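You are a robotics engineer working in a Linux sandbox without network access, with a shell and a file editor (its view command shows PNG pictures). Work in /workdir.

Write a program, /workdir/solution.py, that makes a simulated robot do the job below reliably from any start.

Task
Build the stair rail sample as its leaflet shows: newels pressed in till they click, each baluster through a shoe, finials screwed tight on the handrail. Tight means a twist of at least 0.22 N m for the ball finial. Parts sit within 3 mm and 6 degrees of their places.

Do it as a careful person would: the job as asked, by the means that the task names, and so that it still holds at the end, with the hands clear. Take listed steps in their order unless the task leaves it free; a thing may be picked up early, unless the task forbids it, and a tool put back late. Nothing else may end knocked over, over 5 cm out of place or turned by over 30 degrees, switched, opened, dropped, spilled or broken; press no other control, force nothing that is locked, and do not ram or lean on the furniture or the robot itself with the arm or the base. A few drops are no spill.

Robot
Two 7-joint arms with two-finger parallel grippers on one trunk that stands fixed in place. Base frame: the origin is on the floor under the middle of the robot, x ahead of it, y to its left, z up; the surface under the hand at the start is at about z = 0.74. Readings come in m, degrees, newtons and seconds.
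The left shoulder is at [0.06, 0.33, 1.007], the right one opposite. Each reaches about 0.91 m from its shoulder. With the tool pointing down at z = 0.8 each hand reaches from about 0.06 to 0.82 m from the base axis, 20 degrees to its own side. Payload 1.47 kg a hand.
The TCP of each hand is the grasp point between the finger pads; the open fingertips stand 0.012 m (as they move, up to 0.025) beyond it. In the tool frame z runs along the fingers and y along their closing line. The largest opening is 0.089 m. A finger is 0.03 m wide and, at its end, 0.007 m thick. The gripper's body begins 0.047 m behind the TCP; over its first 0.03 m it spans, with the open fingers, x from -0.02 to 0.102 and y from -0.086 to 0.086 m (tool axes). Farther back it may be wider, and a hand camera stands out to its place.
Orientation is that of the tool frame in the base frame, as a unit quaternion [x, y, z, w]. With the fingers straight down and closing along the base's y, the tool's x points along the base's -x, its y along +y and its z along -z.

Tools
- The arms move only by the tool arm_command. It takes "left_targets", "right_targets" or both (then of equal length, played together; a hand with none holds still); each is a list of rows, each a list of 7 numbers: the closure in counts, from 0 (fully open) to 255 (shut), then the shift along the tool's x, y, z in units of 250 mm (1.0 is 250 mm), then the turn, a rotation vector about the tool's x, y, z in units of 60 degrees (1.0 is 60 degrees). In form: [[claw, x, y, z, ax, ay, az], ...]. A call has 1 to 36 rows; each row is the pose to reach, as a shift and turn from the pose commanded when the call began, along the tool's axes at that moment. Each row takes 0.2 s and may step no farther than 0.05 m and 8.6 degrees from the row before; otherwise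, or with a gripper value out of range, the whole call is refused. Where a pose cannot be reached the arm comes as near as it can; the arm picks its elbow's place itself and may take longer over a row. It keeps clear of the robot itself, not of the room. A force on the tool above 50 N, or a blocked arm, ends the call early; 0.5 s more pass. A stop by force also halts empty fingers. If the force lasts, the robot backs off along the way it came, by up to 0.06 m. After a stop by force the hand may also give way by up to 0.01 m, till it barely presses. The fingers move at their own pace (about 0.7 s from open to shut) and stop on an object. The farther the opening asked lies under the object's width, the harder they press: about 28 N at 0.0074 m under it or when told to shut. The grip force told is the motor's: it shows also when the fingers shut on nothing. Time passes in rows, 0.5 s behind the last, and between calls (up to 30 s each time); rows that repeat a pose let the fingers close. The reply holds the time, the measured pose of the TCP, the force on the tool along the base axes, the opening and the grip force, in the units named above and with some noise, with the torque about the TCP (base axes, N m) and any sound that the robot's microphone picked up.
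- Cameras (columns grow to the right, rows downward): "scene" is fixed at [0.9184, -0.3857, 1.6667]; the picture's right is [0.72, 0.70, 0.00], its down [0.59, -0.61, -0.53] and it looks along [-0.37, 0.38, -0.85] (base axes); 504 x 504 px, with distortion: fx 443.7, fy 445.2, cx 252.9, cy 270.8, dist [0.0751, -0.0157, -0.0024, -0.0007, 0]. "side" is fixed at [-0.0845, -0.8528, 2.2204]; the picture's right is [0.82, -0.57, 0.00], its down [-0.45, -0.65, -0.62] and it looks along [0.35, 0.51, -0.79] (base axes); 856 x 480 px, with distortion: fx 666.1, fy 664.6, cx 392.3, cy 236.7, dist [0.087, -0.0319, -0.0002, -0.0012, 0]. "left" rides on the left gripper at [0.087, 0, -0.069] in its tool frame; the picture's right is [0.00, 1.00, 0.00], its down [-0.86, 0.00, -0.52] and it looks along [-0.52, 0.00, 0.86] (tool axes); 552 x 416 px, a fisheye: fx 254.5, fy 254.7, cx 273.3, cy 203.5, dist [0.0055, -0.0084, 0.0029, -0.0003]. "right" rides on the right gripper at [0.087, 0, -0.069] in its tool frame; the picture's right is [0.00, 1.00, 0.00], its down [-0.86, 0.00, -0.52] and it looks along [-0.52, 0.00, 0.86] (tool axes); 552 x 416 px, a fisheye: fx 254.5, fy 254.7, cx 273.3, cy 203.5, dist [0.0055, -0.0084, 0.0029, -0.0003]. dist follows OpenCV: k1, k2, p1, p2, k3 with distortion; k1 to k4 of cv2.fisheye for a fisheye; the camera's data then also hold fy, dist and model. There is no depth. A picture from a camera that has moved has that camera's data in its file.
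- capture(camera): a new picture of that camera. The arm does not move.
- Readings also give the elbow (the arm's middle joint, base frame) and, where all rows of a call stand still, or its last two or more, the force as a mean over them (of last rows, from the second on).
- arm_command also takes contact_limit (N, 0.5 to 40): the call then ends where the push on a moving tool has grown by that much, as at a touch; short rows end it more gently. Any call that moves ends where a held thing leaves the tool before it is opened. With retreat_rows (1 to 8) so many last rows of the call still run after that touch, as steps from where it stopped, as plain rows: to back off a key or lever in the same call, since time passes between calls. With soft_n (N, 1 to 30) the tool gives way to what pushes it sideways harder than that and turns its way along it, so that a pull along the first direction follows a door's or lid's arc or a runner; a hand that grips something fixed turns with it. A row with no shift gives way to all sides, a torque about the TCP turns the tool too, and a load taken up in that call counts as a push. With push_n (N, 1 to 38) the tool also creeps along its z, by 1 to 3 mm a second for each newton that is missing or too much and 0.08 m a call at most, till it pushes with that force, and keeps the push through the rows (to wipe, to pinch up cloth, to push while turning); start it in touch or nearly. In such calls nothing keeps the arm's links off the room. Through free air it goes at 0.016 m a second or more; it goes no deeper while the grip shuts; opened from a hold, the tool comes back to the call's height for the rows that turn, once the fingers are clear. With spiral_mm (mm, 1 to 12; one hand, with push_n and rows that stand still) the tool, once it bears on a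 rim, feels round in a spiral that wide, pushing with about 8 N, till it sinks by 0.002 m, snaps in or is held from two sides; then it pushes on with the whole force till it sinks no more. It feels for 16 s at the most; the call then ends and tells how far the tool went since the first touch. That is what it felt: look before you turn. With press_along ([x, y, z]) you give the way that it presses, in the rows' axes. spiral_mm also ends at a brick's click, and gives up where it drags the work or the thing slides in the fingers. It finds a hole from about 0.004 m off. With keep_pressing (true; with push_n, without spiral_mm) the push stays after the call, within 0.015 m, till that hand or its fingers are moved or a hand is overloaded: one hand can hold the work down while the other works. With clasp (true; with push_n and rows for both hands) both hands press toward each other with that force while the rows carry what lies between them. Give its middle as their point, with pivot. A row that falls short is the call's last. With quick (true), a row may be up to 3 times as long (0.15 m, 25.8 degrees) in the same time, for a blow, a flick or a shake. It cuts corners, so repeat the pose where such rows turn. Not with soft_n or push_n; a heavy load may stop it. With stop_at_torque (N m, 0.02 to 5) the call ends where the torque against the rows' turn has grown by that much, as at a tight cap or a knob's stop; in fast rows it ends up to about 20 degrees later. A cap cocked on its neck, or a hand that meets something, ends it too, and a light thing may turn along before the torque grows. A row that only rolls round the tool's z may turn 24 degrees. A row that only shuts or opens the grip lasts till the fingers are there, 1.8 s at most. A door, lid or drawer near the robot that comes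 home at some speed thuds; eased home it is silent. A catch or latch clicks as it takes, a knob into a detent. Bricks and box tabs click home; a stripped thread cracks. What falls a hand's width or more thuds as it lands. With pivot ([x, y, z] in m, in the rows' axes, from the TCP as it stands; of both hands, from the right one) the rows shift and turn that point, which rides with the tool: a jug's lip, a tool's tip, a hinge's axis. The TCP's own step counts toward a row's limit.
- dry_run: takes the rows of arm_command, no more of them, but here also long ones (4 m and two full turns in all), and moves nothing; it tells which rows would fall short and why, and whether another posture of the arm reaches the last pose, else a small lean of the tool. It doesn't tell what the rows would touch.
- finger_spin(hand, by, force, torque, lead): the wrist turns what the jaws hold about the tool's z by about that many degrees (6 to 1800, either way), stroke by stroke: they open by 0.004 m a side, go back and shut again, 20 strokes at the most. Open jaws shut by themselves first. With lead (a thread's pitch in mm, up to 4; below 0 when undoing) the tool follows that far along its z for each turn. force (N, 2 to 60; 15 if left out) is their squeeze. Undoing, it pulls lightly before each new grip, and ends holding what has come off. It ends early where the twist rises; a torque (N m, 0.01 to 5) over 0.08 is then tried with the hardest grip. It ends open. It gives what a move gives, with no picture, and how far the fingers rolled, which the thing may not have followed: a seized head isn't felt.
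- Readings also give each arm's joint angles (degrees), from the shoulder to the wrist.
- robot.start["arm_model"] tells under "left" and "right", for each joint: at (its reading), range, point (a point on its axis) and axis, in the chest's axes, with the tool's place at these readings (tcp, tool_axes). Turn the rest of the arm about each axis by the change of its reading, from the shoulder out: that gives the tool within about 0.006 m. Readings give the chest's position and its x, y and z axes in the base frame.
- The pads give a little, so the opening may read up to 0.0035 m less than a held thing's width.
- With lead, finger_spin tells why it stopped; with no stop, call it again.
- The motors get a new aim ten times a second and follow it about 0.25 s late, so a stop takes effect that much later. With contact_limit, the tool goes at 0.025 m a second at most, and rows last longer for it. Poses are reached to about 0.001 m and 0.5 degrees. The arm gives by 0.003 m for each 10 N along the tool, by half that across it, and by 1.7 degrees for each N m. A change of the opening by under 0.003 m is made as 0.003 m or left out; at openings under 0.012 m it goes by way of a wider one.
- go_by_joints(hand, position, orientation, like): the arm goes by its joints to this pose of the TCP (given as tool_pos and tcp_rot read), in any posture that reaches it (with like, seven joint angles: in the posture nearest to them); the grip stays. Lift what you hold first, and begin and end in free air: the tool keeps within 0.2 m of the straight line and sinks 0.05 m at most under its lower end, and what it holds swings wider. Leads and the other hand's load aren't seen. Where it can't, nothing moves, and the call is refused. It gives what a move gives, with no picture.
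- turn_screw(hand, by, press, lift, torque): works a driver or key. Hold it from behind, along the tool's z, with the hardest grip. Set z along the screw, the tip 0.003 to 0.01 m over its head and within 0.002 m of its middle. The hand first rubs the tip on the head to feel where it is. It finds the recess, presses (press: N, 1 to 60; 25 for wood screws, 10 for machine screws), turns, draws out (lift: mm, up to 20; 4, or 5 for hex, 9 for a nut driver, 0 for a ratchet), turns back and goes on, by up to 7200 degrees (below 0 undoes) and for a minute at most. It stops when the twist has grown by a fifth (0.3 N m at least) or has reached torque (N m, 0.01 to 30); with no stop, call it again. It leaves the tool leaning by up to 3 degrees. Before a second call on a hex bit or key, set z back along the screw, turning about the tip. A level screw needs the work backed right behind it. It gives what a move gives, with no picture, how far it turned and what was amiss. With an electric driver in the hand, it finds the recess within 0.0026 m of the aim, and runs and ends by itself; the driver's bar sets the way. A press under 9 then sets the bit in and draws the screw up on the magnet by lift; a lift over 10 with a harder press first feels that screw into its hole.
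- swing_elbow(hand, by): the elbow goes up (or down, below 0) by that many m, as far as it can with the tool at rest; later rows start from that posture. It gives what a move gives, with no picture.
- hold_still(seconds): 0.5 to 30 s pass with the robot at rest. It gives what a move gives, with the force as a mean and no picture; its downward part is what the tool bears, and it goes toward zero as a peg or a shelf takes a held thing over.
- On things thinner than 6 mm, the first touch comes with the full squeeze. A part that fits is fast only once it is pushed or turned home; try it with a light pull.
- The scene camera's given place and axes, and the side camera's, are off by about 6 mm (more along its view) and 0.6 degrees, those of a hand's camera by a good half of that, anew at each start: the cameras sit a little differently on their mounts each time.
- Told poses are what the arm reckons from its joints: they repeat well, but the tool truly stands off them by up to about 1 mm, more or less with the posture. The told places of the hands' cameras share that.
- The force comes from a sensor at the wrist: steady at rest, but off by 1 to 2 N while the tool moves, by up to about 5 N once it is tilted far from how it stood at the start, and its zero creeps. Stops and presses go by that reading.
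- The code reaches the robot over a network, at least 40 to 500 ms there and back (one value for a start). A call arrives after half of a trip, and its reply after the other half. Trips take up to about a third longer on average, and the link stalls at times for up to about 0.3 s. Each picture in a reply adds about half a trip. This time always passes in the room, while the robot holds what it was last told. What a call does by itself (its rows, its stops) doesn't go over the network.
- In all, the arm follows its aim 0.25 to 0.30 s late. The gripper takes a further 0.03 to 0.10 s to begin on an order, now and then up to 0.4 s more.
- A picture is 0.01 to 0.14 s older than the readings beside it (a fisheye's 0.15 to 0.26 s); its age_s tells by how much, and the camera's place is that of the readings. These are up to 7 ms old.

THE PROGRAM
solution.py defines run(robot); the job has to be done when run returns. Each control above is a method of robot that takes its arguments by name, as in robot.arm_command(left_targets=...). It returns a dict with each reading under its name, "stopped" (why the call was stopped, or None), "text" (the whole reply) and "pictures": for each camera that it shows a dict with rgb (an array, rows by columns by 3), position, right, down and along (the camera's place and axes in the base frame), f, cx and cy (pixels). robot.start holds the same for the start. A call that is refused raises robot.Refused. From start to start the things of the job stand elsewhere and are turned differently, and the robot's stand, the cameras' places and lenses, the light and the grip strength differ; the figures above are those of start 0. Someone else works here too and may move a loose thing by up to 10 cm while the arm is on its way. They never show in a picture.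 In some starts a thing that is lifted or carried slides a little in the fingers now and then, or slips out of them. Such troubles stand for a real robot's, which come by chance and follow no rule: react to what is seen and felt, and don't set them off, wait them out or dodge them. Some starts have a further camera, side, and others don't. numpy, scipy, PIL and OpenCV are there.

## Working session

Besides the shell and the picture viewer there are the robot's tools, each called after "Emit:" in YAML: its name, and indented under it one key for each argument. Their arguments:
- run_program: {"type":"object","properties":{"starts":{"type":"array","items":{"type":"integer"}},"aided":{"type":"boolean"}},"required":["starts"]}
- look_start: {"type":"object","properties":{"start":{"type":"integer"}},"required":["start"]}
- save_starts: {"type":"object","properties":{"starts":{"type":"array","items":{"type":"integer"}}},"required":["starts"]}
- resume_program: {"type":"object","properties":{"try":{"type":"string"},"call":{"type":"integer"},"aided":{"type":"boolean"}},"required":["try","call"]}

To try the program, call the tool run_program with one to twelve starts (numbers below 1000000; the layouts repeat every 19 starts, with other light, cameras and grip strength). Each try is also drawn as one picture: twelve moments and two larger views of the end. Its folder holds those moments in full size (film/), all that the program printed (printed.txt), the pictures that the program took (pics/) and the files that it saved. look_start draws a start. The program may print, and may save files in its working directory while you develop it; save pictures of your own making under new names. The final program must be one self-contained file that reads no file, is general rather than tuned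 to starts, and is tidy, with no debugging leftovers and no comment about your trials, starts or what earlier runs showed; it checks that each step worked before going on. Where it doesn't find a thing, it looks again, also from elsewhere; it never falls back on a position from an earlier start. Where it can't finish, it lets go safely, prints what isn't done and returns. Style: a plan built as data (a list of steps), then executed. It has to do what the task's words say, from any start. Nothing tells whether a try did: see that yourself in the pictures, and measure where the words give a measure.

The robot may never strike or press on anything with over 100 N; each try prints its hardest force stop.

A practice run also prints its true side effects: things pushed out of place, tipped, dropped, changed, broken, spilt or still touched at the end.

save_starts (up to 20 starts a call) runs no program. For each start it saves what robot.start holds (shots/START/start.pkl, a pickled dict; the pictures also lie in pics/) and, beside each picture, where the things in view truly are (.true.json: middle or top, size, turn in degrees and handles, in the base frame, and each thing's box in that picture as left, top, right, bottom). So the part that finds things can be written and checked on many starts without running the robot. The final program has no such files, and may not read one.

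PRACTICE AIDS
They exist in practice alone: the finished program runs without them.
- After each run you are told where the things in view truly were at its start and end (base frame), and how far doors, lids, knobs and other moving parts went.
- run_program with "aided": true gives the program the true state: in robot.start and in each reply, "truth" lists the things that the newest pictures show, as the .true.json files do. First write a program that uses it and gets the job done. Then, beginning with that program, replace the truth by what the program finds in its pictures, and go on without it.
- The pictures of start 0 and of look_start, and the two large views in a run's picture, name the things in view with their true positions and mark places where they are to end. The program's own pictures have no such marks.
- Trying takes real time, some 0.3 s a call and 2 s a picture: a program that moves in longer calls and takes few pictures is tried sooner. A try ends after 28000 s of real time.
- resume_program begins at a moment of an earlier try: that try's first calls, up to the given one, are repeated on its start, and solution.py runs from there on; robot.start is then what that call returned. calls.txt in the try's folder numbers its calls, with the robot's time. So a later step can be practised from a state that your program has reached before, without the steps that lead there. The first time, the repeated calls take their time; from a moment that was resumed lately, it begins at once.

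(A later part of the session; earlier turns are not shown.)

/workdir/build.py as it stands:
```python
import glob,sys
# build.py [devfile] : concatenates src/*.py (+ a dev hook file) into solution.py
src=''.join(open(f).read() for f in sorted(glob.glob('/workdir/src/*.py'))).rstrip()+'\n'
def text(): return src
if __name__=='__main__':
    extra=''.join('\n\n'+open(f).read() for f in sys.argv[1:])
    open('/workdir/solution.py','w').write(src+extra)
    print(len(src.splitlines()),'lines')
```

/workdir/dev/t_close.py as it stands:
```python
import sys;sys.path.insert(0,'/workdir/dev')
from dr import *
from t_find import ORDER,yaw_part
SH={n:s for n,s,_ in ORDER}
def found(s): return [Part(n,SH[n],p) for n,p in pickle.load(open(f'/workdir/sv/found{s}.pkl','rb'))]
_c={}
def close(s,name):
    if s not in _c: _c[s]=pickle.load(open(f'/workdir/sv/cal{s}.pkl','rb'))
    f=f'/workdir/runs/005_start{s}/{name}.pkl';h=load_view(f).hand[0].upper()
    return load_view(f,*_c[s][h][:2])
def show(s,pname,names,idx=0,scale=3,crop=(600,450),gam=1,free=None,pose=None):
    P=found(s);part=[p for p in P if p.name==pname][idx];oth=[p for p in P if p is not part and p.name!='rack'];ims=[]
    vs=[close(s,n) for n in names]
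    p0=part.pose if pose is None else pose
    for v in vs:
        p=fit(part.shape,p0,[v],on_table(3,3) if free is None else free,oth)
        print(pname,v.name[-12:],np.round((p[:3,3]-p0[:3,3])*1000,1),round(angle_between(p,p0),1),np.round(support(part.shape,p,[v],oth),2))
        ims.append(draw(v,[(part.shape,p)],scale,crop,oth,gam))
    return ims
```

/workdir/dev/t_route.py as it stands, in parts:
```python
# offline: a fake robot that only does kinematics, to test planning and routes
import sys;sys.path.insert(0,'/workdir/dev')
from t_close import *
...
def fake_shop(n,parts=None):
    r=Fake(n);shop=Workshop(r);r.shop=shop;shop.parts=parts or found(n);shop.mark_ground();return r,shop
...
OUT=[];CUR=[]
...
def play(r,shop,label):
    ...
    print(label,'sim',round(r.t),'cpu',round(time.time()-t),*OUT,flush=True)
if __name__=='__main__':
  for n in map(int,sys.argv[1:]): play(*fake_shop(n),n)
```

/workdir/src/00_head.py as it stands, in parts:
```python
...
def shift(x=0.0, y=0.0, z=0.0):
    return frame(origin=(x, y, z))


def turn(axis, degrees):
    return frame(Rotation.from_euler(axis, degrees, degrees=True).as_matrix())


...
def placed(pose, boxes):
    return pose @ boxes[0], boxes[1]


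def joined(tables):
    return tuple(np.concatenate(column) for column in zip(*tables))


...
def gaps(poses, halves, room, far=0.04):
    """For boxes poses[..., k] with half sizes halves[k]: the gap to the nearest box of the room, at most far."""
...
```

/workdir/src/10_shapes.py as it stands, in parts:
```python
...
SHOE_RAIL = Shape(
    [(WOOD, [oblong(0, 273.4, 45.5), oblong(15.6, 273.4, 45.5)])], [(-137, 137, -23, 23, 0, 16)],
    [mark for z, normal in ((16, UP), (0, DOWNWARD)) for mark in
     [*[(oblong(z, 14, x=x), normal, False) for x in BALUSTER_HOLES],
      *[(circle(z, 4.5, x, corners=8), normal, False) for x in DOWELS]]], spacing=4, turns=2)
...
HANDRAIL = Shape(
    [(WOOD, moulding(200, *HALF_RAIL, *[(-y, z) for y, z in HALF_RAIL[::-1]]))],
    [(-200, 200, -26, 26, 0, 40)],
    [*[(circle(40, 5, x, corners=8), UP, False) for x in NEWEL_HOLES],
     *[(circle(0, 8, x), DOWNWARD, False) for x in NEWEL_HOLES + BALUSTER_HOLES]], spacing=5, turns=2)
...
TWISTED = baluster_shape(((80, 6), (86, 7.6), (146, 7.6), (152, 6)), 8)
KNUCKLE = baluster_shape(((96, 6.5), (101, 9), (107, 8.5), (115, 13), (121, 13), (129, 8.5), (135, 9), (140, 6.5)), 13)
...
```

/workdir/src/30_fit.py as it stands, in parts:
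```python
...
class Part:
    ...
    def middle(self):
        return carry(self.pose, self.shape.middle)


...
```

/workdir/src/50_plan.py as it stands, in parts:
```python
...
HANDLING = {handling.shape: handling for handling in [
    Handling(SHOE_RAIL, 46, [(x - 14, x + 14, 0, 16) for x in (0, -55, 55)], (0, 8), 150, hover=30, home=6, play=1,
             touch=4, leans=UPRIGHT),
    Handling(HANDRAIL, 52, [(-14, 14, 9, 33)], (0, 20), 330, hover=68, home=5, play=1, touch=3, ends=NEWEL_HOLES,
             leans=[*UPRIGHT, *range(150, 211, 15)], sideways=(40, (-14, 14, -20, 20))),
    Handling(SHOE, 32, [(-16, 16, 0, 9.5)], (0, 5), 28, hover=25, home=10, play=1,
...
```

```bash
cd /workdir && export OMP_NUM_THREADS=1 OPENBLAS_NUM_THREADS=1 && cat > dev/t_mix.py <<'E'
# offline: planning on made-up layouts (one layout's frame, the loose parts strewn anew)
import sys;sys.path.insert(0,'/workdir/dev')
from t_route import *
def mixed(seed):
    rng=np.random.default_rng(seed);a=int(rng.integers(19));parts=found(a)
    small=[p for p in parts if p.shape in HANDLING and p.shape not in (SHOE_RAIL,HANDRAIL,TWISTED,KNUCKLE)]
    ALL=[found(n) for n in range(19)]
    base=[p for p in parts if p.name=='base'][0]
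    for p in small:
        if 'newel' in p.name and p.pose[2,2]>0.7: continue
        room=joined(placed(o.pose,o.shape.boxes) for o in parts if o is not p)
        for _ in range(300):
            L=ALL[rng.integers(19)];c=[o for o in L if o.name.split()[-1]==p.name.split()[-1] and (o.pose[2,2]>0.7)==(p.pose[2,2]>0.7)]
            if not c: continue
            o=c[rng.integers(len(c))];b=[q for q in L if q.name=='base'][0]
            xy=o.middle[:2]+(0,base.middle[1]-b.middle[1])+rng.normal(0,0.015,2)
            pose=shift(*xy)@turn('z',rng.uniform(0,360))@shift(*-p.middle[:2])@p.pose
            if gaps(*placed(pose,p.shape.boxes),room).min()>0.02: p.pose=pose;break
    return a,parts
if __name__=='__main__':
  for seed in range(int(sys.argv[1]),int(sys.argv[2])):
    a,parts=mixed(seed)
    try: play(*fake_shop(a,parts),f'{seed}/{a}')
    except Exception as e: print(seed,'EXC',repr(e),*OUT,flush=True)
E
python3 - <<'E'
import sys;sys.path.insert(0,'/workdir/dev')
from t_route import *
# least gaps between the things in the real layouts
for n in range(19):
    P=found(n);g=[]
    for p in P:
        if p.shape in HANDLING and p.shape not in (TWISTED,KNUCKLE) and not('newel' in p.name and p.pose[2,2]>0.7):
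            g.append((round(gaps(*placed(p.pose,p.shape.boxes),joined(placed(o.pose,o.shape.boxes) for o in P if o is not p)).min()*1000),p.name))
    print(n,sorted(g)[:4])
E
```

```text
0 [(9, 'handrail'), (9, 'white newel'), (20, 'finial'), (20, 'finial')]
1 [(17, 'handrail'), (18, 'shoe rail'), (18, 'white newel'), (34, 'finial')]
2 [(32, 'handrail'), (39, 'finial'), (39, 'oak skirt'), (40, 'finial')]
3 [(5, 'oak newel'), (19, 'handrail'), (26, 'shoe'), (26, 'shoe rail')]
4 [(16, 'handrail'), (16, 'oak newel'), (19, 'finial'), (20, 'finial')]
5 [(0, 'white newel'), (9, 'oak newel'), (15, 'shoe rail'), (29, 'white skirt')]
6 [(0, 'oak newel'), (16, 'shoe'), (16, 'shoe rail'), (17, 'shoe')]
7 [(12, 'oak newel'), (15, 'finial'), (23, 'finial'), (29, 'shoe')]
8 [(3, 'finial'), (3, 'white newel'), (18, 'handrail'), (18, 'shoe rail')]
9 [(2, 'white newel'), (12, 'oak skirt'), (12, 'shoe rail'), (18, 'shoe')]
10 [(-9, 'oak newel'), (-9, 'oak skirt'), (17, 'shoe'), (21, 'shoe rail')]
11 [(10, 'white newel'), (16, 'shoe'), (16, 'shoe rail'), (19, 'handrail')]
12 [(3, 'white newel'), (16, 'shoe'), (19, 'finial'), (19, 'handrail')]
13 [(17, 'handrail'), (17, 'white skirt'), (19, 'shoe'), (23, 'finial')]
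14 [(12, 'handrail'), (12, 'oak newel'), (25, 'white skirt'), (33, 'finial')]
15 [(26, 'finial'), (28, 'handrail'), (31, 'oak skirt'), (31, 'white skirt')]
16 [(1, 'oak skirt'), (1, 'white newel'), (11, 'finial'), (18, 'finial')]
17 [(27, 'shoe'), (30, 'oak newel'), (32, 'handrail'), (37, 'oak skirt')]
18 [(20, 'finial'), (24, 'shoe rail'), (24, 'white skirt'), (29, 'handrail')]
```

```bash
cd /workdir && export OMP_NUM_THREADS=1 OPENBLAS_NUM_THREADS=1 && sed -i 's/room).min()>0.02: p.pose/room).min()>0.008: p.pose/' dev/t_mix.py && (nohup nice -n 19 timeout 7000 python3 dev/t_mix.py 0 70 > /tmp/mix1.txt 2>&1 &) ; sleep 3; python3 build.py dev/log_hook.py && cp -r src bak/src_0450
```

```text
2124 lines
```

Emit:
run_program:
  starts: [86,87,88,89,90,91,92,93,94,95,96,97]
  aided: true

```text
start 86: the program ran to its end; ended at 1469 s after 549 calls; force stops 0; side effects: none; picture: runs/020_start86/film.png
truly, at the start (base frame, m): oak sample base middle [0.51, 0.005, 0.763], turned -94.0 degrees; oak shoe rail middle [0.628, 0.003, 0.748], turned -88.0 degrees; iron shoe middle [0.513, -0.341, 0.751], turned 122.0 degrees; twisted baluster middle [0.471, -0.266, 0.843], turned -90.0 degrees; iron shoe middle [0.704, -0.266, 0.751], turned 20.0 degrees; knuckle baluster middle [0.411, -0.266, 0.843], turned -90.0 degrees; iron shoe middle [0.525, -0.421, 0.751], turned -60.0 degrees; knuckle baluster middle [0.531, -0.266, 0.843], turned -90.0 degrees; iron shoe middle [0.461, -0.457, 0.751], turned -33.0 degrees; twisted baluster middle [0.591, -0.266, 0.843], turned -90.0 degrees; white newel skirt middle [0.396, 0.449, 0.753], turned 37.0 degrees; oak newel skirt middle [0.503, 0.413, 0.753], turned -80.0 degrees; oak handrail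 middle [0.391, 0.006, 0.76], turned -91.0 degrees; white newel middle [0.651, 0.229, 0.856], turned -176.0 degrees; oak newel middle [0.629, 0.434, 0.765], turned -2.0 degrees; ball finial middle [0.436, 0.329, 0.757], turned -146.0 degrees
truly, at the end (base frame, m): oak sample base middle [0.51, 0.005, 0.763], turned -94.0 degrees; oak shoe rail middle [0.519, 0.004, 0.78], turned -94.0 degrees; iron shoe middle [0.511, -0.098, 0.799], turned 176.0 degrees; twisted baluster middle [0.511, -0.098, 0.845], turned -94.0 degrees; iron shoe middle [0.525, 0.106, 0.799], turned 86.0 degrees; knuckle baluster middle [0.516, -0.03, 0.845], turned -94.0 degrees; iron shoe middle [0.521, 0.038, 0.799], turned -4.0 degrees; knuckle baluster middle [0.521, 0.038, 0.845], turned -94.0 degrees; iron shoe middle [0.517, -0.03, 0.799], turned -4.0 degrees; twisted baluster middle [0.526, 0.106, 0.845], turned -94.0 degrees; white newel skirt middle [0.531, 0.173, 0.785], turned 85.0 degrees; oak newel skirt middle [0.506, -0.166, 0.785], turned 86.0 degrees; oak handrail middle [0.518, 0.004, 0.95], turned -94.0 degrees; white newel middle [0.531, 0.173, 0.867], turned -94.0 degrees; oak newel middle [0.506, -0.166, 0.867], turned 176.0 degrees; ball finial middle [0.531, 0.173, 0.996], turned -102.0 degrees
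The stair rail sample is built.

start 87: the program ran to its end; ended at 1304 s after 531 calls; force stops 0; side effects: none; picture: runs/020_start87/film.png
truly, at the start (base frame, m): oak sample base middle [0.436, 0.091, 0.763], turned -89.0 degrees; oak shoe rail middle [0.6, 0.065, 0.748], turned -92.0 degrees; iron shoe middle [0.319, -0.227, 0.751], turned 128.0 degrees; twisted baluster middle [0.471, -0.228, 0.843], turned -71.0 degrees; iron shoe middle [0.602, -0.362, 0.751], turned -70.0 degrees; knuckle baluster middle [0.415, -0.248, 0.843], turned -71.0 degrees; iron shoe middle [0.376, -0.387, 0.751], turned 156.0 degrees; knuckle baluster middle [0.528, -0.209, 0.843], turned -71.0 degrees; iron shoe middle [0.604, -0.11, 0.751], turned 118.0 degrees; twisted baluster middle [0.585, -0.19, 0.843], turned -71.0 degrees; white newel skirt middle [0.702, 0.5, 0.753], turned 143.0 degrees; oak newel skirt middle [0.54, 0.54, 0.753], turned 16.0 degrees; oak handrail middle [0.327, 0.055, 0.76], turned 89.0 degrees; white newel middle [0.497, 0.442, 0.761], turned -11.0 degrees; oak newel middle [0.574, 0.287, 0.856], turned -20.0 degrees; ball finial middle [0.674, 0.368, 0.757], turned -91.0 degrees
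truly, at the end (base frame, m): oak sample base middle [0.435, 0.09, 0.763], turned -89.0 degrees; oak shoe rail middle [0.443, 0.091, 0.78], turned -89.0 degrees; iron shoe middle [0.443, 0.124, 0.799], turned -180.0 degrees; twisted baluster middle [0.444, -0.012, 0.845], turned -89.0 degrees; iron shoe middle [0.442, 0.192, 0.799], turned 0.0 degrees; knuckle baluster middle [0.444, 0.057, 0.845], turned 1.0 degrees; iron shoe middle [0.444, -0.011, 0.799], turned -179.0 degrees; knuckle baluster middle [0.443, 0.124, 0.845], turned 1.0 degrees; iron shoe middle [0.443, 0.057, 0.799], turned -179.0 degrees; twisted baluster middle [0.443, 0.192, 0.845], turned 0.0 degrees; white newel skirt middle [0.442, 0.26, 0.785], turned 0.0 degrees; oak newel skirt middle [0.446, -0.079, 0.785], turned 90.0 degrees; oak handrail middle [0.443, 0.091, 0.95], turned 91.0 degrees; white newel middle [0.442, 0.26, 0.867], turned 91.0 degrees; oak newel middle [0.445, -0.08, 0.867], turned 91.0 degrees; ball finial middle [0.442, 0.26, 0.996], turned -94.0 degrees
The stair rail sample is built.

start 88: the program ran to its end; ended at 942 s after 494 calls; force stops 0; side effects: none; picture: runs/020_start88/film.png
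truly, at the start (base frame, m): oak sample base middle [0.58, 0.142, 0.763], turned -88.0 degrees; oak shoe rail middle [0.696, 0.143, 0.748], turned -90.0 degrees; iron shoe middle [0.488, -0.359, 0.751], turned 174.0 degrees; twisted baluster middle [0.553, -0.174, 0.843], turned -89.0 degrees; iron shoe middle [0.427, -0.166, 0.751], turned -163.0 degrees; knuckle baluster middle [0.493, -0.175, 0.843], turned -89.0 degrees; iron shoe middle [0.688, -0.281, 0.751], turned -147.0 degrees; knuckle baluster middle [0.613, -0.172, 0.843], turned -89.0 degrees; iron shoe middle [0.427, -0.286, 0.751], turned -166.0 degrees; twisted baluster middle [0.673, -0.171, 0.843], turned -89.0 degrees; white newel skirt middle [0.412, 0.381, 0.753], turned -4.0 degrees; oak newel skirt middle [0.564, 0.589, 0.753], turned -122.0 degrees; oak handrail middle [0.461, 0.115, 0.76], turned -90.0 degrees; white newel middle [0.867, 0.363, 0.761], turned 87.0 degrees; oak newel middle [0.811, 0.506, 0.761], turned 151.0 degrees; ball finial middle [0.386, 0.112, 0.757], turned 159.0 degrees
truly, at the end (base frame, m): oak sample base middle [0.58, 0.142, 0.763], turned -88.0 degrees; oak shoe rail middle [0.589, 0.143, 0.78], turned -88.0 degrees; iron shoe middle [0.588, 0.176, 0.799], turned 92.0 degrees; twisted baluster middle [0.553, -0.174, 0.843], turned -88.0 degrees; iron shoe middle [0.59, 0.108, 0.799], turned -88.0 degrees; knuckle baluster middle [0.493, -0.175, 0.843], turned -88.0 degrees; iron shoe middle [0.689, -0.222, 0.754], turned 95.0 degrees; knuckle baluster middle [0.613, -0.172, 0.843], turned -88.0 degrees; iron shoe middle [0.586, 0.245, 0.799], turned -88.0 degrees; twisted baluster middle [0.673, -0.17, 0.843], turned -88.0 degrees; white newel skirt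 middle [0.412, 0.381, 0.753], turned -4.0 degrees; oak newel skirt middle [0.564, 0.589, 0.753], turned -122.0 degrees; oak handrail middle [0.461, 0.115, 0.76], turned -90.0 degrees; white newel middle [0.867, 0.363, 0.761], turned 87.0 degrees; oak newel middle [0.811, 0.506, 0.761], turned 151.0 degrees; ball finial middle [0.386, 0.112, 0.757], turned 159.0 degrees
Trouble at build in shoe at -34 mm: the shoe slipped out of the fingers
Trouble at build in shoe at -34 mm: the shoe slipped out of the fingers
Trouble at build in shoe at 102 mm: the shoe cannot be brought to its place as it lay
Trouble at build in shoe at 102 mm: the shoe cannot be brought to its place as it lay
Trouble at build in shoe at 102 mm: the shoe cannot be brought to its place as it lay
Trouble at build in shoe at 102 mm: the shoe cannot be brought to its place as it lay
Trouble at build in shoe at 102 mm: the shoe cannot be brought to its place as it lay
Trouble at build in shoe at 102 mm: the shoe cannot be brought to its place as it lay
Not done: build in shoe at 102 mm; lay ready finial at -170 mm; lay ready finial at 170 mm; lay ready handrail at 0 mm; lay ready white skirt at -170 mm; lay ready oak skirt at 170 mm; lay ready white newel at -170 mm; lay ready oak newel at 170 mm; build in twisted baluster at -102 mm; build in knuckle baluster at -34 mm; build in knuckle baluster at 34 mm; build in twisted baluster at 102 mm; build in white newel at -170 mm; press white newel at -170 mm; build in oak newel at 170 mm; press oak newel at 170 mm; build in white skirt at -170 mm; build in oak skirt at 170 mm; build in handrail at 0 mm; build in finial at -170 mm; build in finial at 170 mm

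start 89: the program ran to its end; ended at 1326 s after 560 calls; force stops 0; side effects: none; picture: runs/020_start89/film.png
truly, at the start (base frame, m): oak sample base middle [0.577, 0.083, 0.763], turned -88.0 degrees; oak shoe rail middle [0.718, 0.076, 0.748], turned -75.0 degrees; iron shoe middle [0.738, -0.199, 0.751], turned 39.0 degrees; twisted baluster middle [0.541, -0.205, 0.843], turned -101.0 degrees; iron shoe middle [0.704, -0.314, 0.751], turned -130.0 degrees; knuckle baluster middle [0.482, -0.193, 0.843], turned -101.0 degrees; iron shoe middle [0.577, -0.441, 0.751], turned 70.0 degrees; knuckle baluster middle [0.6, -0.217, 0.843], turned -101.0 degrees; iron shoe middle [0.481, -0.308, 0.751], turned 162.0 degrees; twisted baluster middle [0.659, -0.229, 0.843], turned -101.0 degrees; white newel skirt middle [0.405, 0.322, 0.753], turned 172.0 degrees; oak newel skirt middle [0.659, 0.512, 0.753], turned -144.0 degrees; oak handrail middle [0.452, 0.071, 0.76], turned -91.0 degrees; white newel middle [0.8, 0.383, 0.761], turned -111.0 degrees; oak newel middle [0.456, 0.514, 0.761], turned 118.0 degrees; ball finial middle [0.563, 0.48, 0.757], turned -88.0 degrees
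truly, at the end (base frame, m): oak sample base middle [0.576, 0.083, 0.763], turned -88.0 degrees; oak shoe rail middle [0.585, 0.083, 0.78], turned -88.0 degrees; iron shoe middle [0.586, 0.049, 0.799], turned 92.0 degrees; twisted baluster middle [0.581, 0.185, 0.845], turned -88.0 degrees; iron shoe middle [0.583, 0.117, 0.799], turned -88.0 degrees; knuckle baluster middle [0.584, 0.117, 0.845], turned -88.0 degrees; iron shoe middle [0.581, 0.185, 0.799], turned 92.0 degrees; knuckle baluster middle [0.587, 0.049, 0.845], turned -87.0 degrees; iron shoe middle [0.589, -0.019, 0.799], turned -177.0 degrees; twisted baluster middle [0.589, -0.019, 0.845], turned -88.0 degrees; white newel skirt middle [0.579, 0.252, 0.785], turned -178.0 degrees; oak newel skirt middle [0.592, -0.087, 0.785], turned -87.0 degrees; oak handrail middle [0.586, 0.082, 0.95], turned -87.0 degrees; white newel middle [0.578, 0.253, 0.867], turned -178.0 degrees; oak newel middle [0.592, -0.087, 0.867], turned -178.0 degrees; ball finial middle [0.592, -0.087, 0.996], turned -178.0 degrees
The stair rail sample is built.

start 90: the program ran to its end; ended at 1483 s after 604 calls; force stops 0; side effects: none; picture: runs/020_start90/film.png
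truly, at the start (base frame, m): oak sample base middle [0.471, -0.027, 0.763], turned 88.0 degrees; oak shoe rail middle [0.596, -0.033, 0.748], turned 89.0 degrees; iron shoe middle [0.768, -0.429, 0.751], turned 27.0 degrees; twisted baluster middle [0.454, -0.348, 0.843], turned -76.0 degrees; iron shoe middle [0.302, -0.369, 0.751], turned 16.0 degrees; knuckle baluster middle [0.396, -0.362, 0.843], turned -76.0 degrees; iron shoe middle [0.69, -0.327, 0.751], turned -172.0 degrees; knuckle baluster middle [0.512, -0.334, 0.843], turned -76.0 degrees; iron shoe middle [0.573, -0.512, 0.751], turned -6.0 degrees; twisted baluster middle [0.571, -0.32, 0.843], turned -76.0 degrees; white newel skirt middle [0.292, 0.343, 0.753], turned -98.0 degrees; oak newel skirt middle [0.572, 0.401, 0.753], turned -72.0 degrees; oak handrail middle [0.307, 0.035, 0.76], turned -93.0 degrees; white newel middle [0.678, 0.338, 0.761], turned 78.0 degrees; oak newel middle [0.375, 0.28, 0.761], turned 93.0 degrees; ball finial middle [0.47, 0.409, 0.757], turned -24.0 degrees
truly, at the end (base frame, m): oak sample base middle [0.471, -0.027, 0.763], turned 88.0 degrees; oak shoe rail middle [0.462, -0.027, 0.78], turned 88.0 degrees; iron shoe middle [0.464, 0.008, 0.799], turned 88.0 degrees; twisted baluster middle [0.466, 0.075, 0.845], turned -2.0 degrees; iron shoe middle [0.466, 0.075, 0.799], turned -2.0 degrees; knuckle baluster middle [0.463, 0.007, 0.845], turned -92.0 degrees; iron shoe middle [0.459, -0.128, 0.799], turned 178.0 degrees; knuckle baluster middle [0.461, -0.061, 0.845], turned -2.0 degrees; iron shoe middle [0.461, -0.06, 0.799], turned -2.0 degrees; twisted baluster middle [0.459, -0.129, 0.845], turned -92.0 degrees; white newel skirt middle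 [0.456, -0.197, 0.785], turned 88.0 degrees; oak newel skirt middle [0.468, 0.143, 0.785], turned 178.0 degrees; oak handrail middle [0.463, -0.028, 0.95], turned -92.0 degrees; white newel middle [0.457, -0.197, 0.867], turned 178.0 degrees; oak newel middle [0.468, 0.143, 0.867], turned 88.0 degrees; ball finial middle [0.468, 0.143, 0.996], turned -94.0 degrees
Trouble at build in white newel at -170 mm: the white newel slipped out of the fingers
The stair rail sample is built.

start 91: the program ran to its end; ended at 2067 s after 826 calls; force stops 0; side effects: none; picture: runs/020_start91/film.png
truly, at the start (base frame, m): oak sample base middle [0.465, -0.003, 0.763], turned -93.0 degrees; oak shoe rail middle [0.605, -0.052, 0.748], turned -89.0 degrees; iron shoe middle [0.295, -0.396, 0.751], turned -7.0 degrees; twisted baluster middle [0.425, -0.294, 0.843], turned -94.0 degrees; iron shoe middle [0.397, -0.406, 0.751], turned -74.0 degrees; knuckle baluster middle [0.365, -0.29, 0.843], turned -94.0 degrees; iron shoe middle [0.52, -0.387, 0.751], turned -171.0 degrees; knuckle baluster middle [0.485, -0.298, 0.843], turned -94.0 degrees; iron shoe middle [0.731, -0.349, 0.751], turned 86.0 degrees; twisted baluster middle [0.545, -0.302, 0.843], turned -94.0 degrees; white newel skirt middle [0.736, 0.296, 0.753], turned -126.0 degrees; oak newel skirt middle [0.727, 0.412, 0.753], turned 145.0 degrees; oak handrail middle [0.321, -0.023, 0.76], turned -93.0 degrees; white newel middle [0.343, 0.45, 0.761], turned -174.0 degrees; oak newel middle [0.527, 0.339, 0.856], turned -110.0 degrees; ball finial middle [0.369, 0.34, 0.757], turned 87.0 degrees
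truly, at the end (base frame, m): oak sample base middle [0.465, -0.003, 0.763], turned -93.0 degrees; oak shoe rail middle [0.474, -0.003, 0.78], turned -93.0 degrees; iron shoe middle [0.472, -0.038, 0.799], turned -3.0 degrees; twisted baluster middle [0.468, -0.105, 0.845], turned -92.0 degrees; iron shoe middle [0.468, -0.105, 0.799], turned -2.0 degrees; knuckle baluster middle [0.472, -0.037, 0.845], turned -93.0 degrees; iron shoe middle [0.479, 0.099, 0.799], turned -3.0 degrees; knuckle baluster middle [0.476, 0.031, 0.845], turned -93.0 degrees; iron shoe middle [0.475, 0.031, 0.799], turned 177.0 degrees; twisted baluster middle [0.479, 0.099, 0.845], turned -93.0 degrees; white newel skirt middle [0.484, 0.166, 0.785], turned 87.0 degrees; oak newel skirt middle [0.464, -0.174, 0.785], turned 87.0 degrees; oak handrail middle [0.474, -0.003, 0.95], turned -93.0 degrees; white newel middle [0.483, 0.166, 0.867], turned 87.0 degrees; oak newel middle [0.465, -0.173, 0.867], turned 87.0 degrees; ball finial middle [0.465, -0.173, 0.996], turned 171.0 degrees
Trouble at build in shoe at -102 mm: the shoe slipped out of the fingers
Trouble at build in shoe at -102 mm: the shoe slipped out of the fingers
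Trouble at build in shoe at 34 mm: the shoe slipped out of the fingers
Trouble at build in shoe at 34 mm: the shoe slipped out of the fingers
The stair rail sample is built.

start 92: the program ran to its end; ended at 1344 s after 583 calls; force stops 0; side effects: none; picture: runs/020_start92/film.png
truly, at the start (base frame, m): oak sample base middle [0.528, -0.033, 0.763], turned -88.0 degrees; oak shoe rail middle [0.662, -0.03, 0.748], turned -86.0 degrees; iron shoe middle [0.772, -0.427, 0.751], turned 162.0 degrees; twisted baluster middle [0.542, -0.323, 0.843], turned -96.0 degrees; iron shoe middle [0.696, -0.478, 0.751], turned -96.0 degrees; knuckle baluster middle [0.482, -0.318, 0.843], turned -96.0 degrees; iron shoe middle [0.389, -0.282, 0.751], turned 12.0 degrees; knuckle baluster middle [0.601, -0.329, 0.843], turned -96.0 degrees; iron shoe middle [0.623, -0.412, 0.751], turned -29.0 degrees; twisted baluster middle [0.661, -0.335, 0.843], turned -96.0 degrees; white newel skirt middle [0.794, 0.233, 0.753], turned -70.0 degrees; oak newel skirt middle [0.435, 0.406, 0.753], turned 164.0 degrees; oak handrail middle [0.399, -0.036, 0.76], turned 91.0 degrees; white newel middle [0.449, 0.321, 0.761], turned -125.0 degrees; oak newel middle [0.643, 0.486, 0.761], turned 154.0 degrees; ball finial middle [0.325, 0.095, 0.757], turned -15.0 degrees
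truly, at the end (base frame, m): oak sample base middle [0.528, -0.033, 0.763], turned -88.0 degrees; oak shoe rail middle [0.537, -0.033, 0.78], turned -88.0 degrees; iron shoe middle [0.538, -0.067, 0.799], turned -178.0 degrees; twisted baluster middle [0.54, -0.135, 0.845], turned -88.0 degrees; iron shoe middle [0.533, 0.068, 0.799], turned -88.0 degrees; knuckle baluster middle [0.538, -0.067, 0.845], turned -88.0 degrees; iron shoe middle [0.536, 0.0, 0.799], turned 2.0 degrees; knuckle baluster middle [0.536, 0.001, 0.845], turned -88.0 degrees; iron shoe middle [0.54, -0.135, 0.799], turned 92.0 degrees; twisted baluster middle [0.534, 0.069, 0.845], turned -88.0 degrees; white newel skirt middle [0.532, 0.136, 0.785], turned -88.0 degrees; oak newel skirt middle [0.542, -0.203, 0.785], turned 2.0 degrees; oak handrail middle [0.537, -0.033, 0.95], turned 92.0 degrees; white newel middle [0.532, 0.137, 0.867], turned 92.0 degrees; oak newel middle [0.542, -0.203, 0.867], turned -178.0 degrees; ball finial middle [0.542, -0.203, 0.996], turned 175.0 degrees
Trouble at build in finial at 170 mm: the finial is not where it was
The stair rail sample is built.

start 93: the program ran to its end; ended at 1245 s after 516 calls; force stops 0; side effects: none; picture: runs/020_start93/film.png
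truly, at the start (base frame, m): oak sample base middle [0.476, 0.039, 0.763], turned -93.0 degrees; oak shoe rail middle [0.608, 0.045, 0.748], turned -93.0 degrees; iron shoe middle [0.577, -0.407, 0.751], turned -51.0 degrees; twisted baluster middle [0.549, -0.291, 0.843], turned -87.0 degrees; iron shoe middle [0.429, -0.457, 0.751], turned 43.0 degrees; knuckle baluster middle [0.489, -0.295, 0.843], turned -87.0 degrees; iron shoe middle [0.298, -0.303, 0.751], turned 138.0 degrees; knuckle baluster middle [0.609, -0.288, 0.843], turned -87.0 degrees; iron shoe middle [0.633, -0.172, 0.751], turned -135.0 degrees; twisted baluster middle [0.669, -0.284, 0.843], turned -87.0 degrees; white newel skirt middle [0.426, 0.473, 0.753], turned 12.0 degrees; oak newel skirt middle [0.527, 0.512, 0.753], turned -18.0 degrees; oak handrail middle [0.348, -0.05, 0.76], turned 90.0 degrees; white newel middle [0.631, 0.504, 0.761], turned -92.0 degrees; oak newel middle [0.718, 0.401, 0.761], turned 82.0 degrees; ball finial middle [0.351, 0.267, 0.757], turned 9.0 degrees
truly, at the end (base frame, m): oak sample base middle [0.476, 0.038, 0.763], turned -93.0 degrees; oak shoe rail middle [0.484, 0.038, 0.78], turned -93.0 degrees; iron shoe middle [0.489, 0.139, 0.799], turned -3.0 degrees; twisted baluster middle [0.48, -0.064, 0.845], turned -93.0 degrees; iron shoe middle [0.479, -0.064, 0.799], turned 87.0 degrees; knuckle baluster middle [0.483, 0.004, 0.845], turned -92.0 degrees; iron shoe middle [0.486, 0.072, 0.799], turned 177.0 degrees; knuckle baluster middle [0.486, 0.072, 0.845], turned -3.0 degrees; iron shoe middle [0.483, 0.004, 0.799], turned -92.0 degrees; twisted baluster middle [0.49, 0.14, 0.845], turned -3.0 degrees; white newel skirt middle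 [0.493, 0.208, 0.785], turned -92.0 degrees; oak newel skirt middle [0.476, -0.132, 0.785], turned 178.0 degrees; oak handrail middle [0.485, 0.037, 0.95], turned 87.0 degrees; white newel middle [0.493, 0.208, 0.867], turned 87.0 degrees; oak newel middle [0.476, -0.132, 0.867], turned 177.0 degrees; ball finial middle [0.476, -0.132, 0.996], turned -106.0 degrees
The stair rail sample is built.

start 94: the program ran to its end; ended at 1308 s after 517 calls; force stops 0; side effects: none; picture: runs/020_start94/film.png
truly, at the start (base frame, m): oak sample base middle [0.473, 0.07, 0.763], turned -90.0 degrees; oak shoe rail middle [0.613, 0.039, 0.748], turned -101.0 degrees; iron shoe middle [0.631, -0.375, 0.751], turned 178.0 degrees; twisted baluster middle [0.478, -0.219, 0.843], turned -102.0 degrees; iron shoe middle [0.42, -0.367, 0.751], turned 57.0 degrees; knuckle baluster middle [0.419, -0.207, 0.843], turned -102.0 degrees; iron shoe middle [0.33, -0.282, 0.751], turned -150.0 degrees; knuckle baluster middle [0.536, -0.232, 0.843], turned -102.0 degrees; iron shoe middle [0.51, -0.356, 0.751], turned -19.0 degrees; twisted baluster middle [0.595, -0.244, 0.843], turned -102.0 degrees; white newel skirt middle [0.671, 0.39, 0.753], turned 75.0 degrees; oak newel skirt middle [0.527, 0.54, 0.753], turned 178.0 degrees; oak handrail middle [0.324, 0.056, 0.76], turned 96.0 degrees; white newel middle [0.424, 0.447, 0.856], turned 65.0 degrees; oak newel middle [0.322, 0.447, 0.761], turned -73.0 degrees; ball finial middle [0.507, 0.449, 0.757], turned -125.0 degrees
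truly, at the end (base frame, m): oak sample base middle [0.473, 0.07, 0.763], turned -90.0 degrees; oak shoe rail middle [0.481, 0.07, 0.78], turned -90.0 degrees; iron shoe middle [0.481, 0.171, 0.799], turned -90.0 degrees; twisted baluster middle [0.482, -0.032, 0.845], turned -90.0 degrees; iron shoe middle [0.482, -0.032, 0.799], turned 90.0 degrees; knuckle baluster middle [0.481, 0.036, 0.845], turned -90.0 degrees; iron shoe middle [0.482, 0.104, 0.799], turned -90.0 degrees; knuckle baluster middle [0.482, 0.104, 0.845], turned -90.0 degrees; iron shoe middle [0.481, 0.036, 0.799], turned 0.0 degrees; twisted baluster middle [0.481, 0.172, 0.845], turned -90.0 degrees; white newel skirt middle [0.482, 0.239, 0.785], turned -1.0 degrees; oak newel skirt middle [0.481, -0.101, 0.785], turned 0.0 degrees; oak handrail middle [0.481, 0.07, 0.95], turned 90.0 degrees; white newel middle [0.482, 0.24, 0.867], turned 90.0 degrees; oak newel middle [0.481, -0.1, 0.867], turned 180.0 degrees; ball finial middle [0.482, 0.24, 0.996], turned -99.0 degrees
The stair rail sample is built.

start 95: the program ran to its end; ended at 1373 s after 602 calls; force stops 0; side effects: none; picture: runs/020_start95/film.png
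truly, at the start (base frame, m): oak sample base middle [0.557, 0.087, 0.763], turned -88.0 degrees; oak shoe rail middle [0.709, 0.122, 0.748], turned 73.0 degrees; iron shoe middle [0.711, -0.08, 0.751], turned 158.0 degrees; twisted baluster middle [0.546, -0.231, 0.843], turned -97.0 degrees; iron shoe middle [0.584, -0.334, 0.751], turned -137.0 degrees; knuckle baluster middle [0.486, -0.224, 0.843], turned -97.0 degrees; iron shoe middle [0.826, -0.145, 0.751], turned -75.0 degrees; knuckle baluster middle [0.605, -0.239, 0.843], turned -97.0 degrees; iron shoe middle [0.398, -0.288, 0.751], turned -18.0 degrees; twisted baluster middle [0.665, -0.246, 0.843], turned -97.0 degrees; white newel skirt middle [0.439, 0.546, 0.753], turned 99.0 degrees; oak newel skirt middle [0.689, 0.452, 0.753], turned 173.0 degrees; oak handrail middle [0.448, 0.053, 0.76], turned -90.0 degrees; white newel middle [0.392, 0.376, 0.761], turned -85.0 degrees; oak newel middle [0.68, 0.578, 0.761], turned -35.0 degrees; ball finial middle [0.574, 0.568, 0.757], turned -167.0 degrees
truly, at the end (base frame, m): oak sample base middle [0.556, 0.087, 0.763], turned -88.0 degrees; oak shoe rail middle [0.565, 0.087, 0.78], turned 92.0 degrees; iron shoe middle [0.564, 0.122, 0.799], turned -178.0 degrees; twisted baluster middle [0.57, -0.015, 0.845], turned -88.0 degrees; iron shoe middle [0.567, 0.053, 0.799], turned -88.0 degrees; knuckle baluster middle [0.567, 0.053, 0.845], turned -88.0 degrees; iron shoe middle [0.57, -0.015, 0.799], turned -88.0 degrees; knuckle baluster middle [0.564, 0.121, 0.845], turned -88.0 degrees; iron shoe middle [0.562, 0.189, 0.799], turned 93.0 degrees; twisted baluster middle [0.562, 0.189, 0.845], turned -87.0 degrees; white newel skirt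 middle [0.559, 0.257, 0.785], turned -177.0 degrees; oak newel skirt middle [0.573, -0.083, 0.785], turned -176.0 degrees; oak handrail middle [0.566, 0.087, 0.95], turned -88.0 degrees; white newel middle [0.559, 0.257, 0.867], turned 92.0 degrees; oak newel middle [0.572, -0.083, 0.867], turned -177.0 degrees; ball finial middle [0.559, 0.257, 0.996], turned 79.0 degrees
Trouble at build in shoe rail at 0 mm: the shoe rail is not where it was
The stair rail sample is built.

start 96: the program ran to its end; ended at 1449 s after 642 calls; force stops 0; side effects: none; picture: runs/020_start96/film.png
truly, at the start (base frame, m): oak sample base middle [0.551, 0.058, 0.763], turned -91.0 degrees; oak shoe rail middle [0.676, 0.086, 0.748], turned -93.0 degrees; iron shoe middle [0.579, -0.354, 0.751], turned 69.0 degrees; twisted baluster middle [0.559, -0.246, 0.843], turned -98.0 degrees; iron shoe middle [0.758, -0.123, 0.751], turned 114.0 degrees; knuckle baluster middle [0.5, -0.238, 0.843], turned -98.0 degrees; iron shoe middle [0.407, -0.26, 0.751], turned -151.0 degrees; knuckle baluster middle [0.619, -0.254, 0.843], turned -98.0 degrees; iron shoe middle [0.764, -0.354, 0.751], turned 42.0 degrees; twisted baluster middle [0.678, -0.263, 0.843], turned -98.0 degrees; white newel skirt middle [0.594, 0.587, 0.753], turned -115.0 degrees; oak newel skirt middle [0.738, 0.505, 0.753], turned -15.0 degrees; oak handrail middle [0.445, 0.08, 0.76], turned -90.0 degrees; white newel middle [0.386, 0.328, 0.761], turned 83.0 degrees; oak newel middle [0.669, 0.27, 0.856], turned 134.0 degrees; ball finial middle [0.619, 0.464, 0.757], turned -61.0 degrees
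truly, at the end (base frame, m): oak sample base middle [0.551, 0.058, 0.763], turned -91.0 degrees; oak shoe rail middle [0.559, 0.058, 0.78], turned -91.0 degrees; iron shoe middle [0.56, 0.092, 0.799], turned 89.0 degrees; twisted baluster middle [0.557, -0.044, 0.845], turned -91.0 degrees; iron shoe middle [0.557, -0.045, 0.799], turned 89.0 degrees; knuckle baluster middle [0.559, 0.024, 0.845], turned -91.0 degrees; iron shoe middle [0.561, 0.16, 0.799], turned -91.0 degrees; knuckle baluster middle [0.56, 0.092, 0.845], turned -91.0 degrees; iron shoe middle [0.559, 0.025, 0.799], turned 89.0 degrees; twisted baluster middle [0.561, 0.16, 0.845], turned -91.0 degrees; white newel skirt middle [0.563, 0.228, 0.785], turned 178.0 degrees; oak newel skirt middle [0.556, -0.112, 0.785], turned -1.0 degrees; oak handrail middle [0.559, 0.058, 0.95], turned -91.0 degrees; white newel middle [0.563, 0.228, 0.867], turned 179.0 degrees; oak newel middle [0.556, -0.112, 0.867], turned 179.0 degrees; ball finial middle [0.556, -0.112, 0.996], turned 174.0 degrees
Trouble at build in shoe at 102 mm: the shoe stands off its hole
The stair rail sample is built.

start 97: the program ran to its end; ended at 1318 s after 530 calls; force stops 0; side effects: none; picture: runs/020_start97/film.png
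truly, at the start (base frame, m): oak sample base middle [0.564, -0.032, 0.763], turned -87.0 degrees; oak shoe rail middle [0.704, -0.126, 0.748], turned 94.0 degrees; iron shoe middle [0.57, -0.488, 0.751], turned 150.0 degrees; twisted baluster middle [0.501, -0.349, 0.843], turned -73.0 degrees; iron shoe middle [0.683, -0.484, 0.751], turned 176.0 degrees; knuckle baluster middle [0.444, -0.367, 0.843], turned -73.0 degrees; iron shoe middle [0.868, -0.358, 0.751], turned -161.0 degrees; knuckle baluster middle [0.559, -0.332, 0.843], turned -73.0 degrees; iron shoe middle [0.475, -0.458, 0.751], turned -141.0 degrees; twisted baluster middle [0.616, -0.315, 0.843], turned -73.0 degrees; white newel skirt middle [0.788, 0.393, 0.753], turned -44.0 degrees; oak newel skirt middle [0.631, 0.457, 0.753], turned -161.0 degrees; oak handrail middle [0.442, -0.014, 0.76], turned -88.0 degrees; white newel middle [0.709, 0.164, 0.856], turned -93.0 degrees; oak newel middle [0.607, 0.34, 0.856], turned -111.0 degrees; ball finial middle [0.44, 0.298, 0.757], turned 26.0 degrees
truly, at the end (base frame, m): oak sample base middle [0.563, -0.033, 0.763], turned -87.0 degrees; oak shoe rail middle [0.572, -0.033, 0.78], turned 93.0 degrees; iron shoe middle [0.57, 0.001, 0.799], turned -177.0 degrees; twisted baluster middle [0.577, -0.135, 0.845], turned -87.0 degrees; iron shoe middle [0.568, 0.069, 0.799], turned -177.0 degrees; knuckle baluster middle [0.574, -0.067, 0.845], turned -87.0 degrees; iron shoe middle [0.578, -0.135, 0.799], turned -87.0 degrees; knuckle baluster middle [0.57, 0.001, 0.845], turned -87.0 degrees; iron shoe middle [0.574, -0.068, 0.799], turned -87.0 degrees; twisted baluster middle [0.567, 0.069, 0.845], turned 2.0 degrees; white newel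 skirt middle [0.564, 0.137, 0.785], turned -87.0 degrees; oak newel skirt middle [0.581, -0.202, 0.785], turned 92.0 degrees; oak handrail middle [0.573, -0.033, 0.95], turned -87.0 degrees; white newel middle [0.564, 0.137, 0.867], turned -87.0 degrees; oak newel middle [0.581, -0.203, 0.867], turned -177.0 degrees; ball finial middle [0.581, -0.203, 0.996], turned 176.0 degrees
The stair rail sample is built.
```

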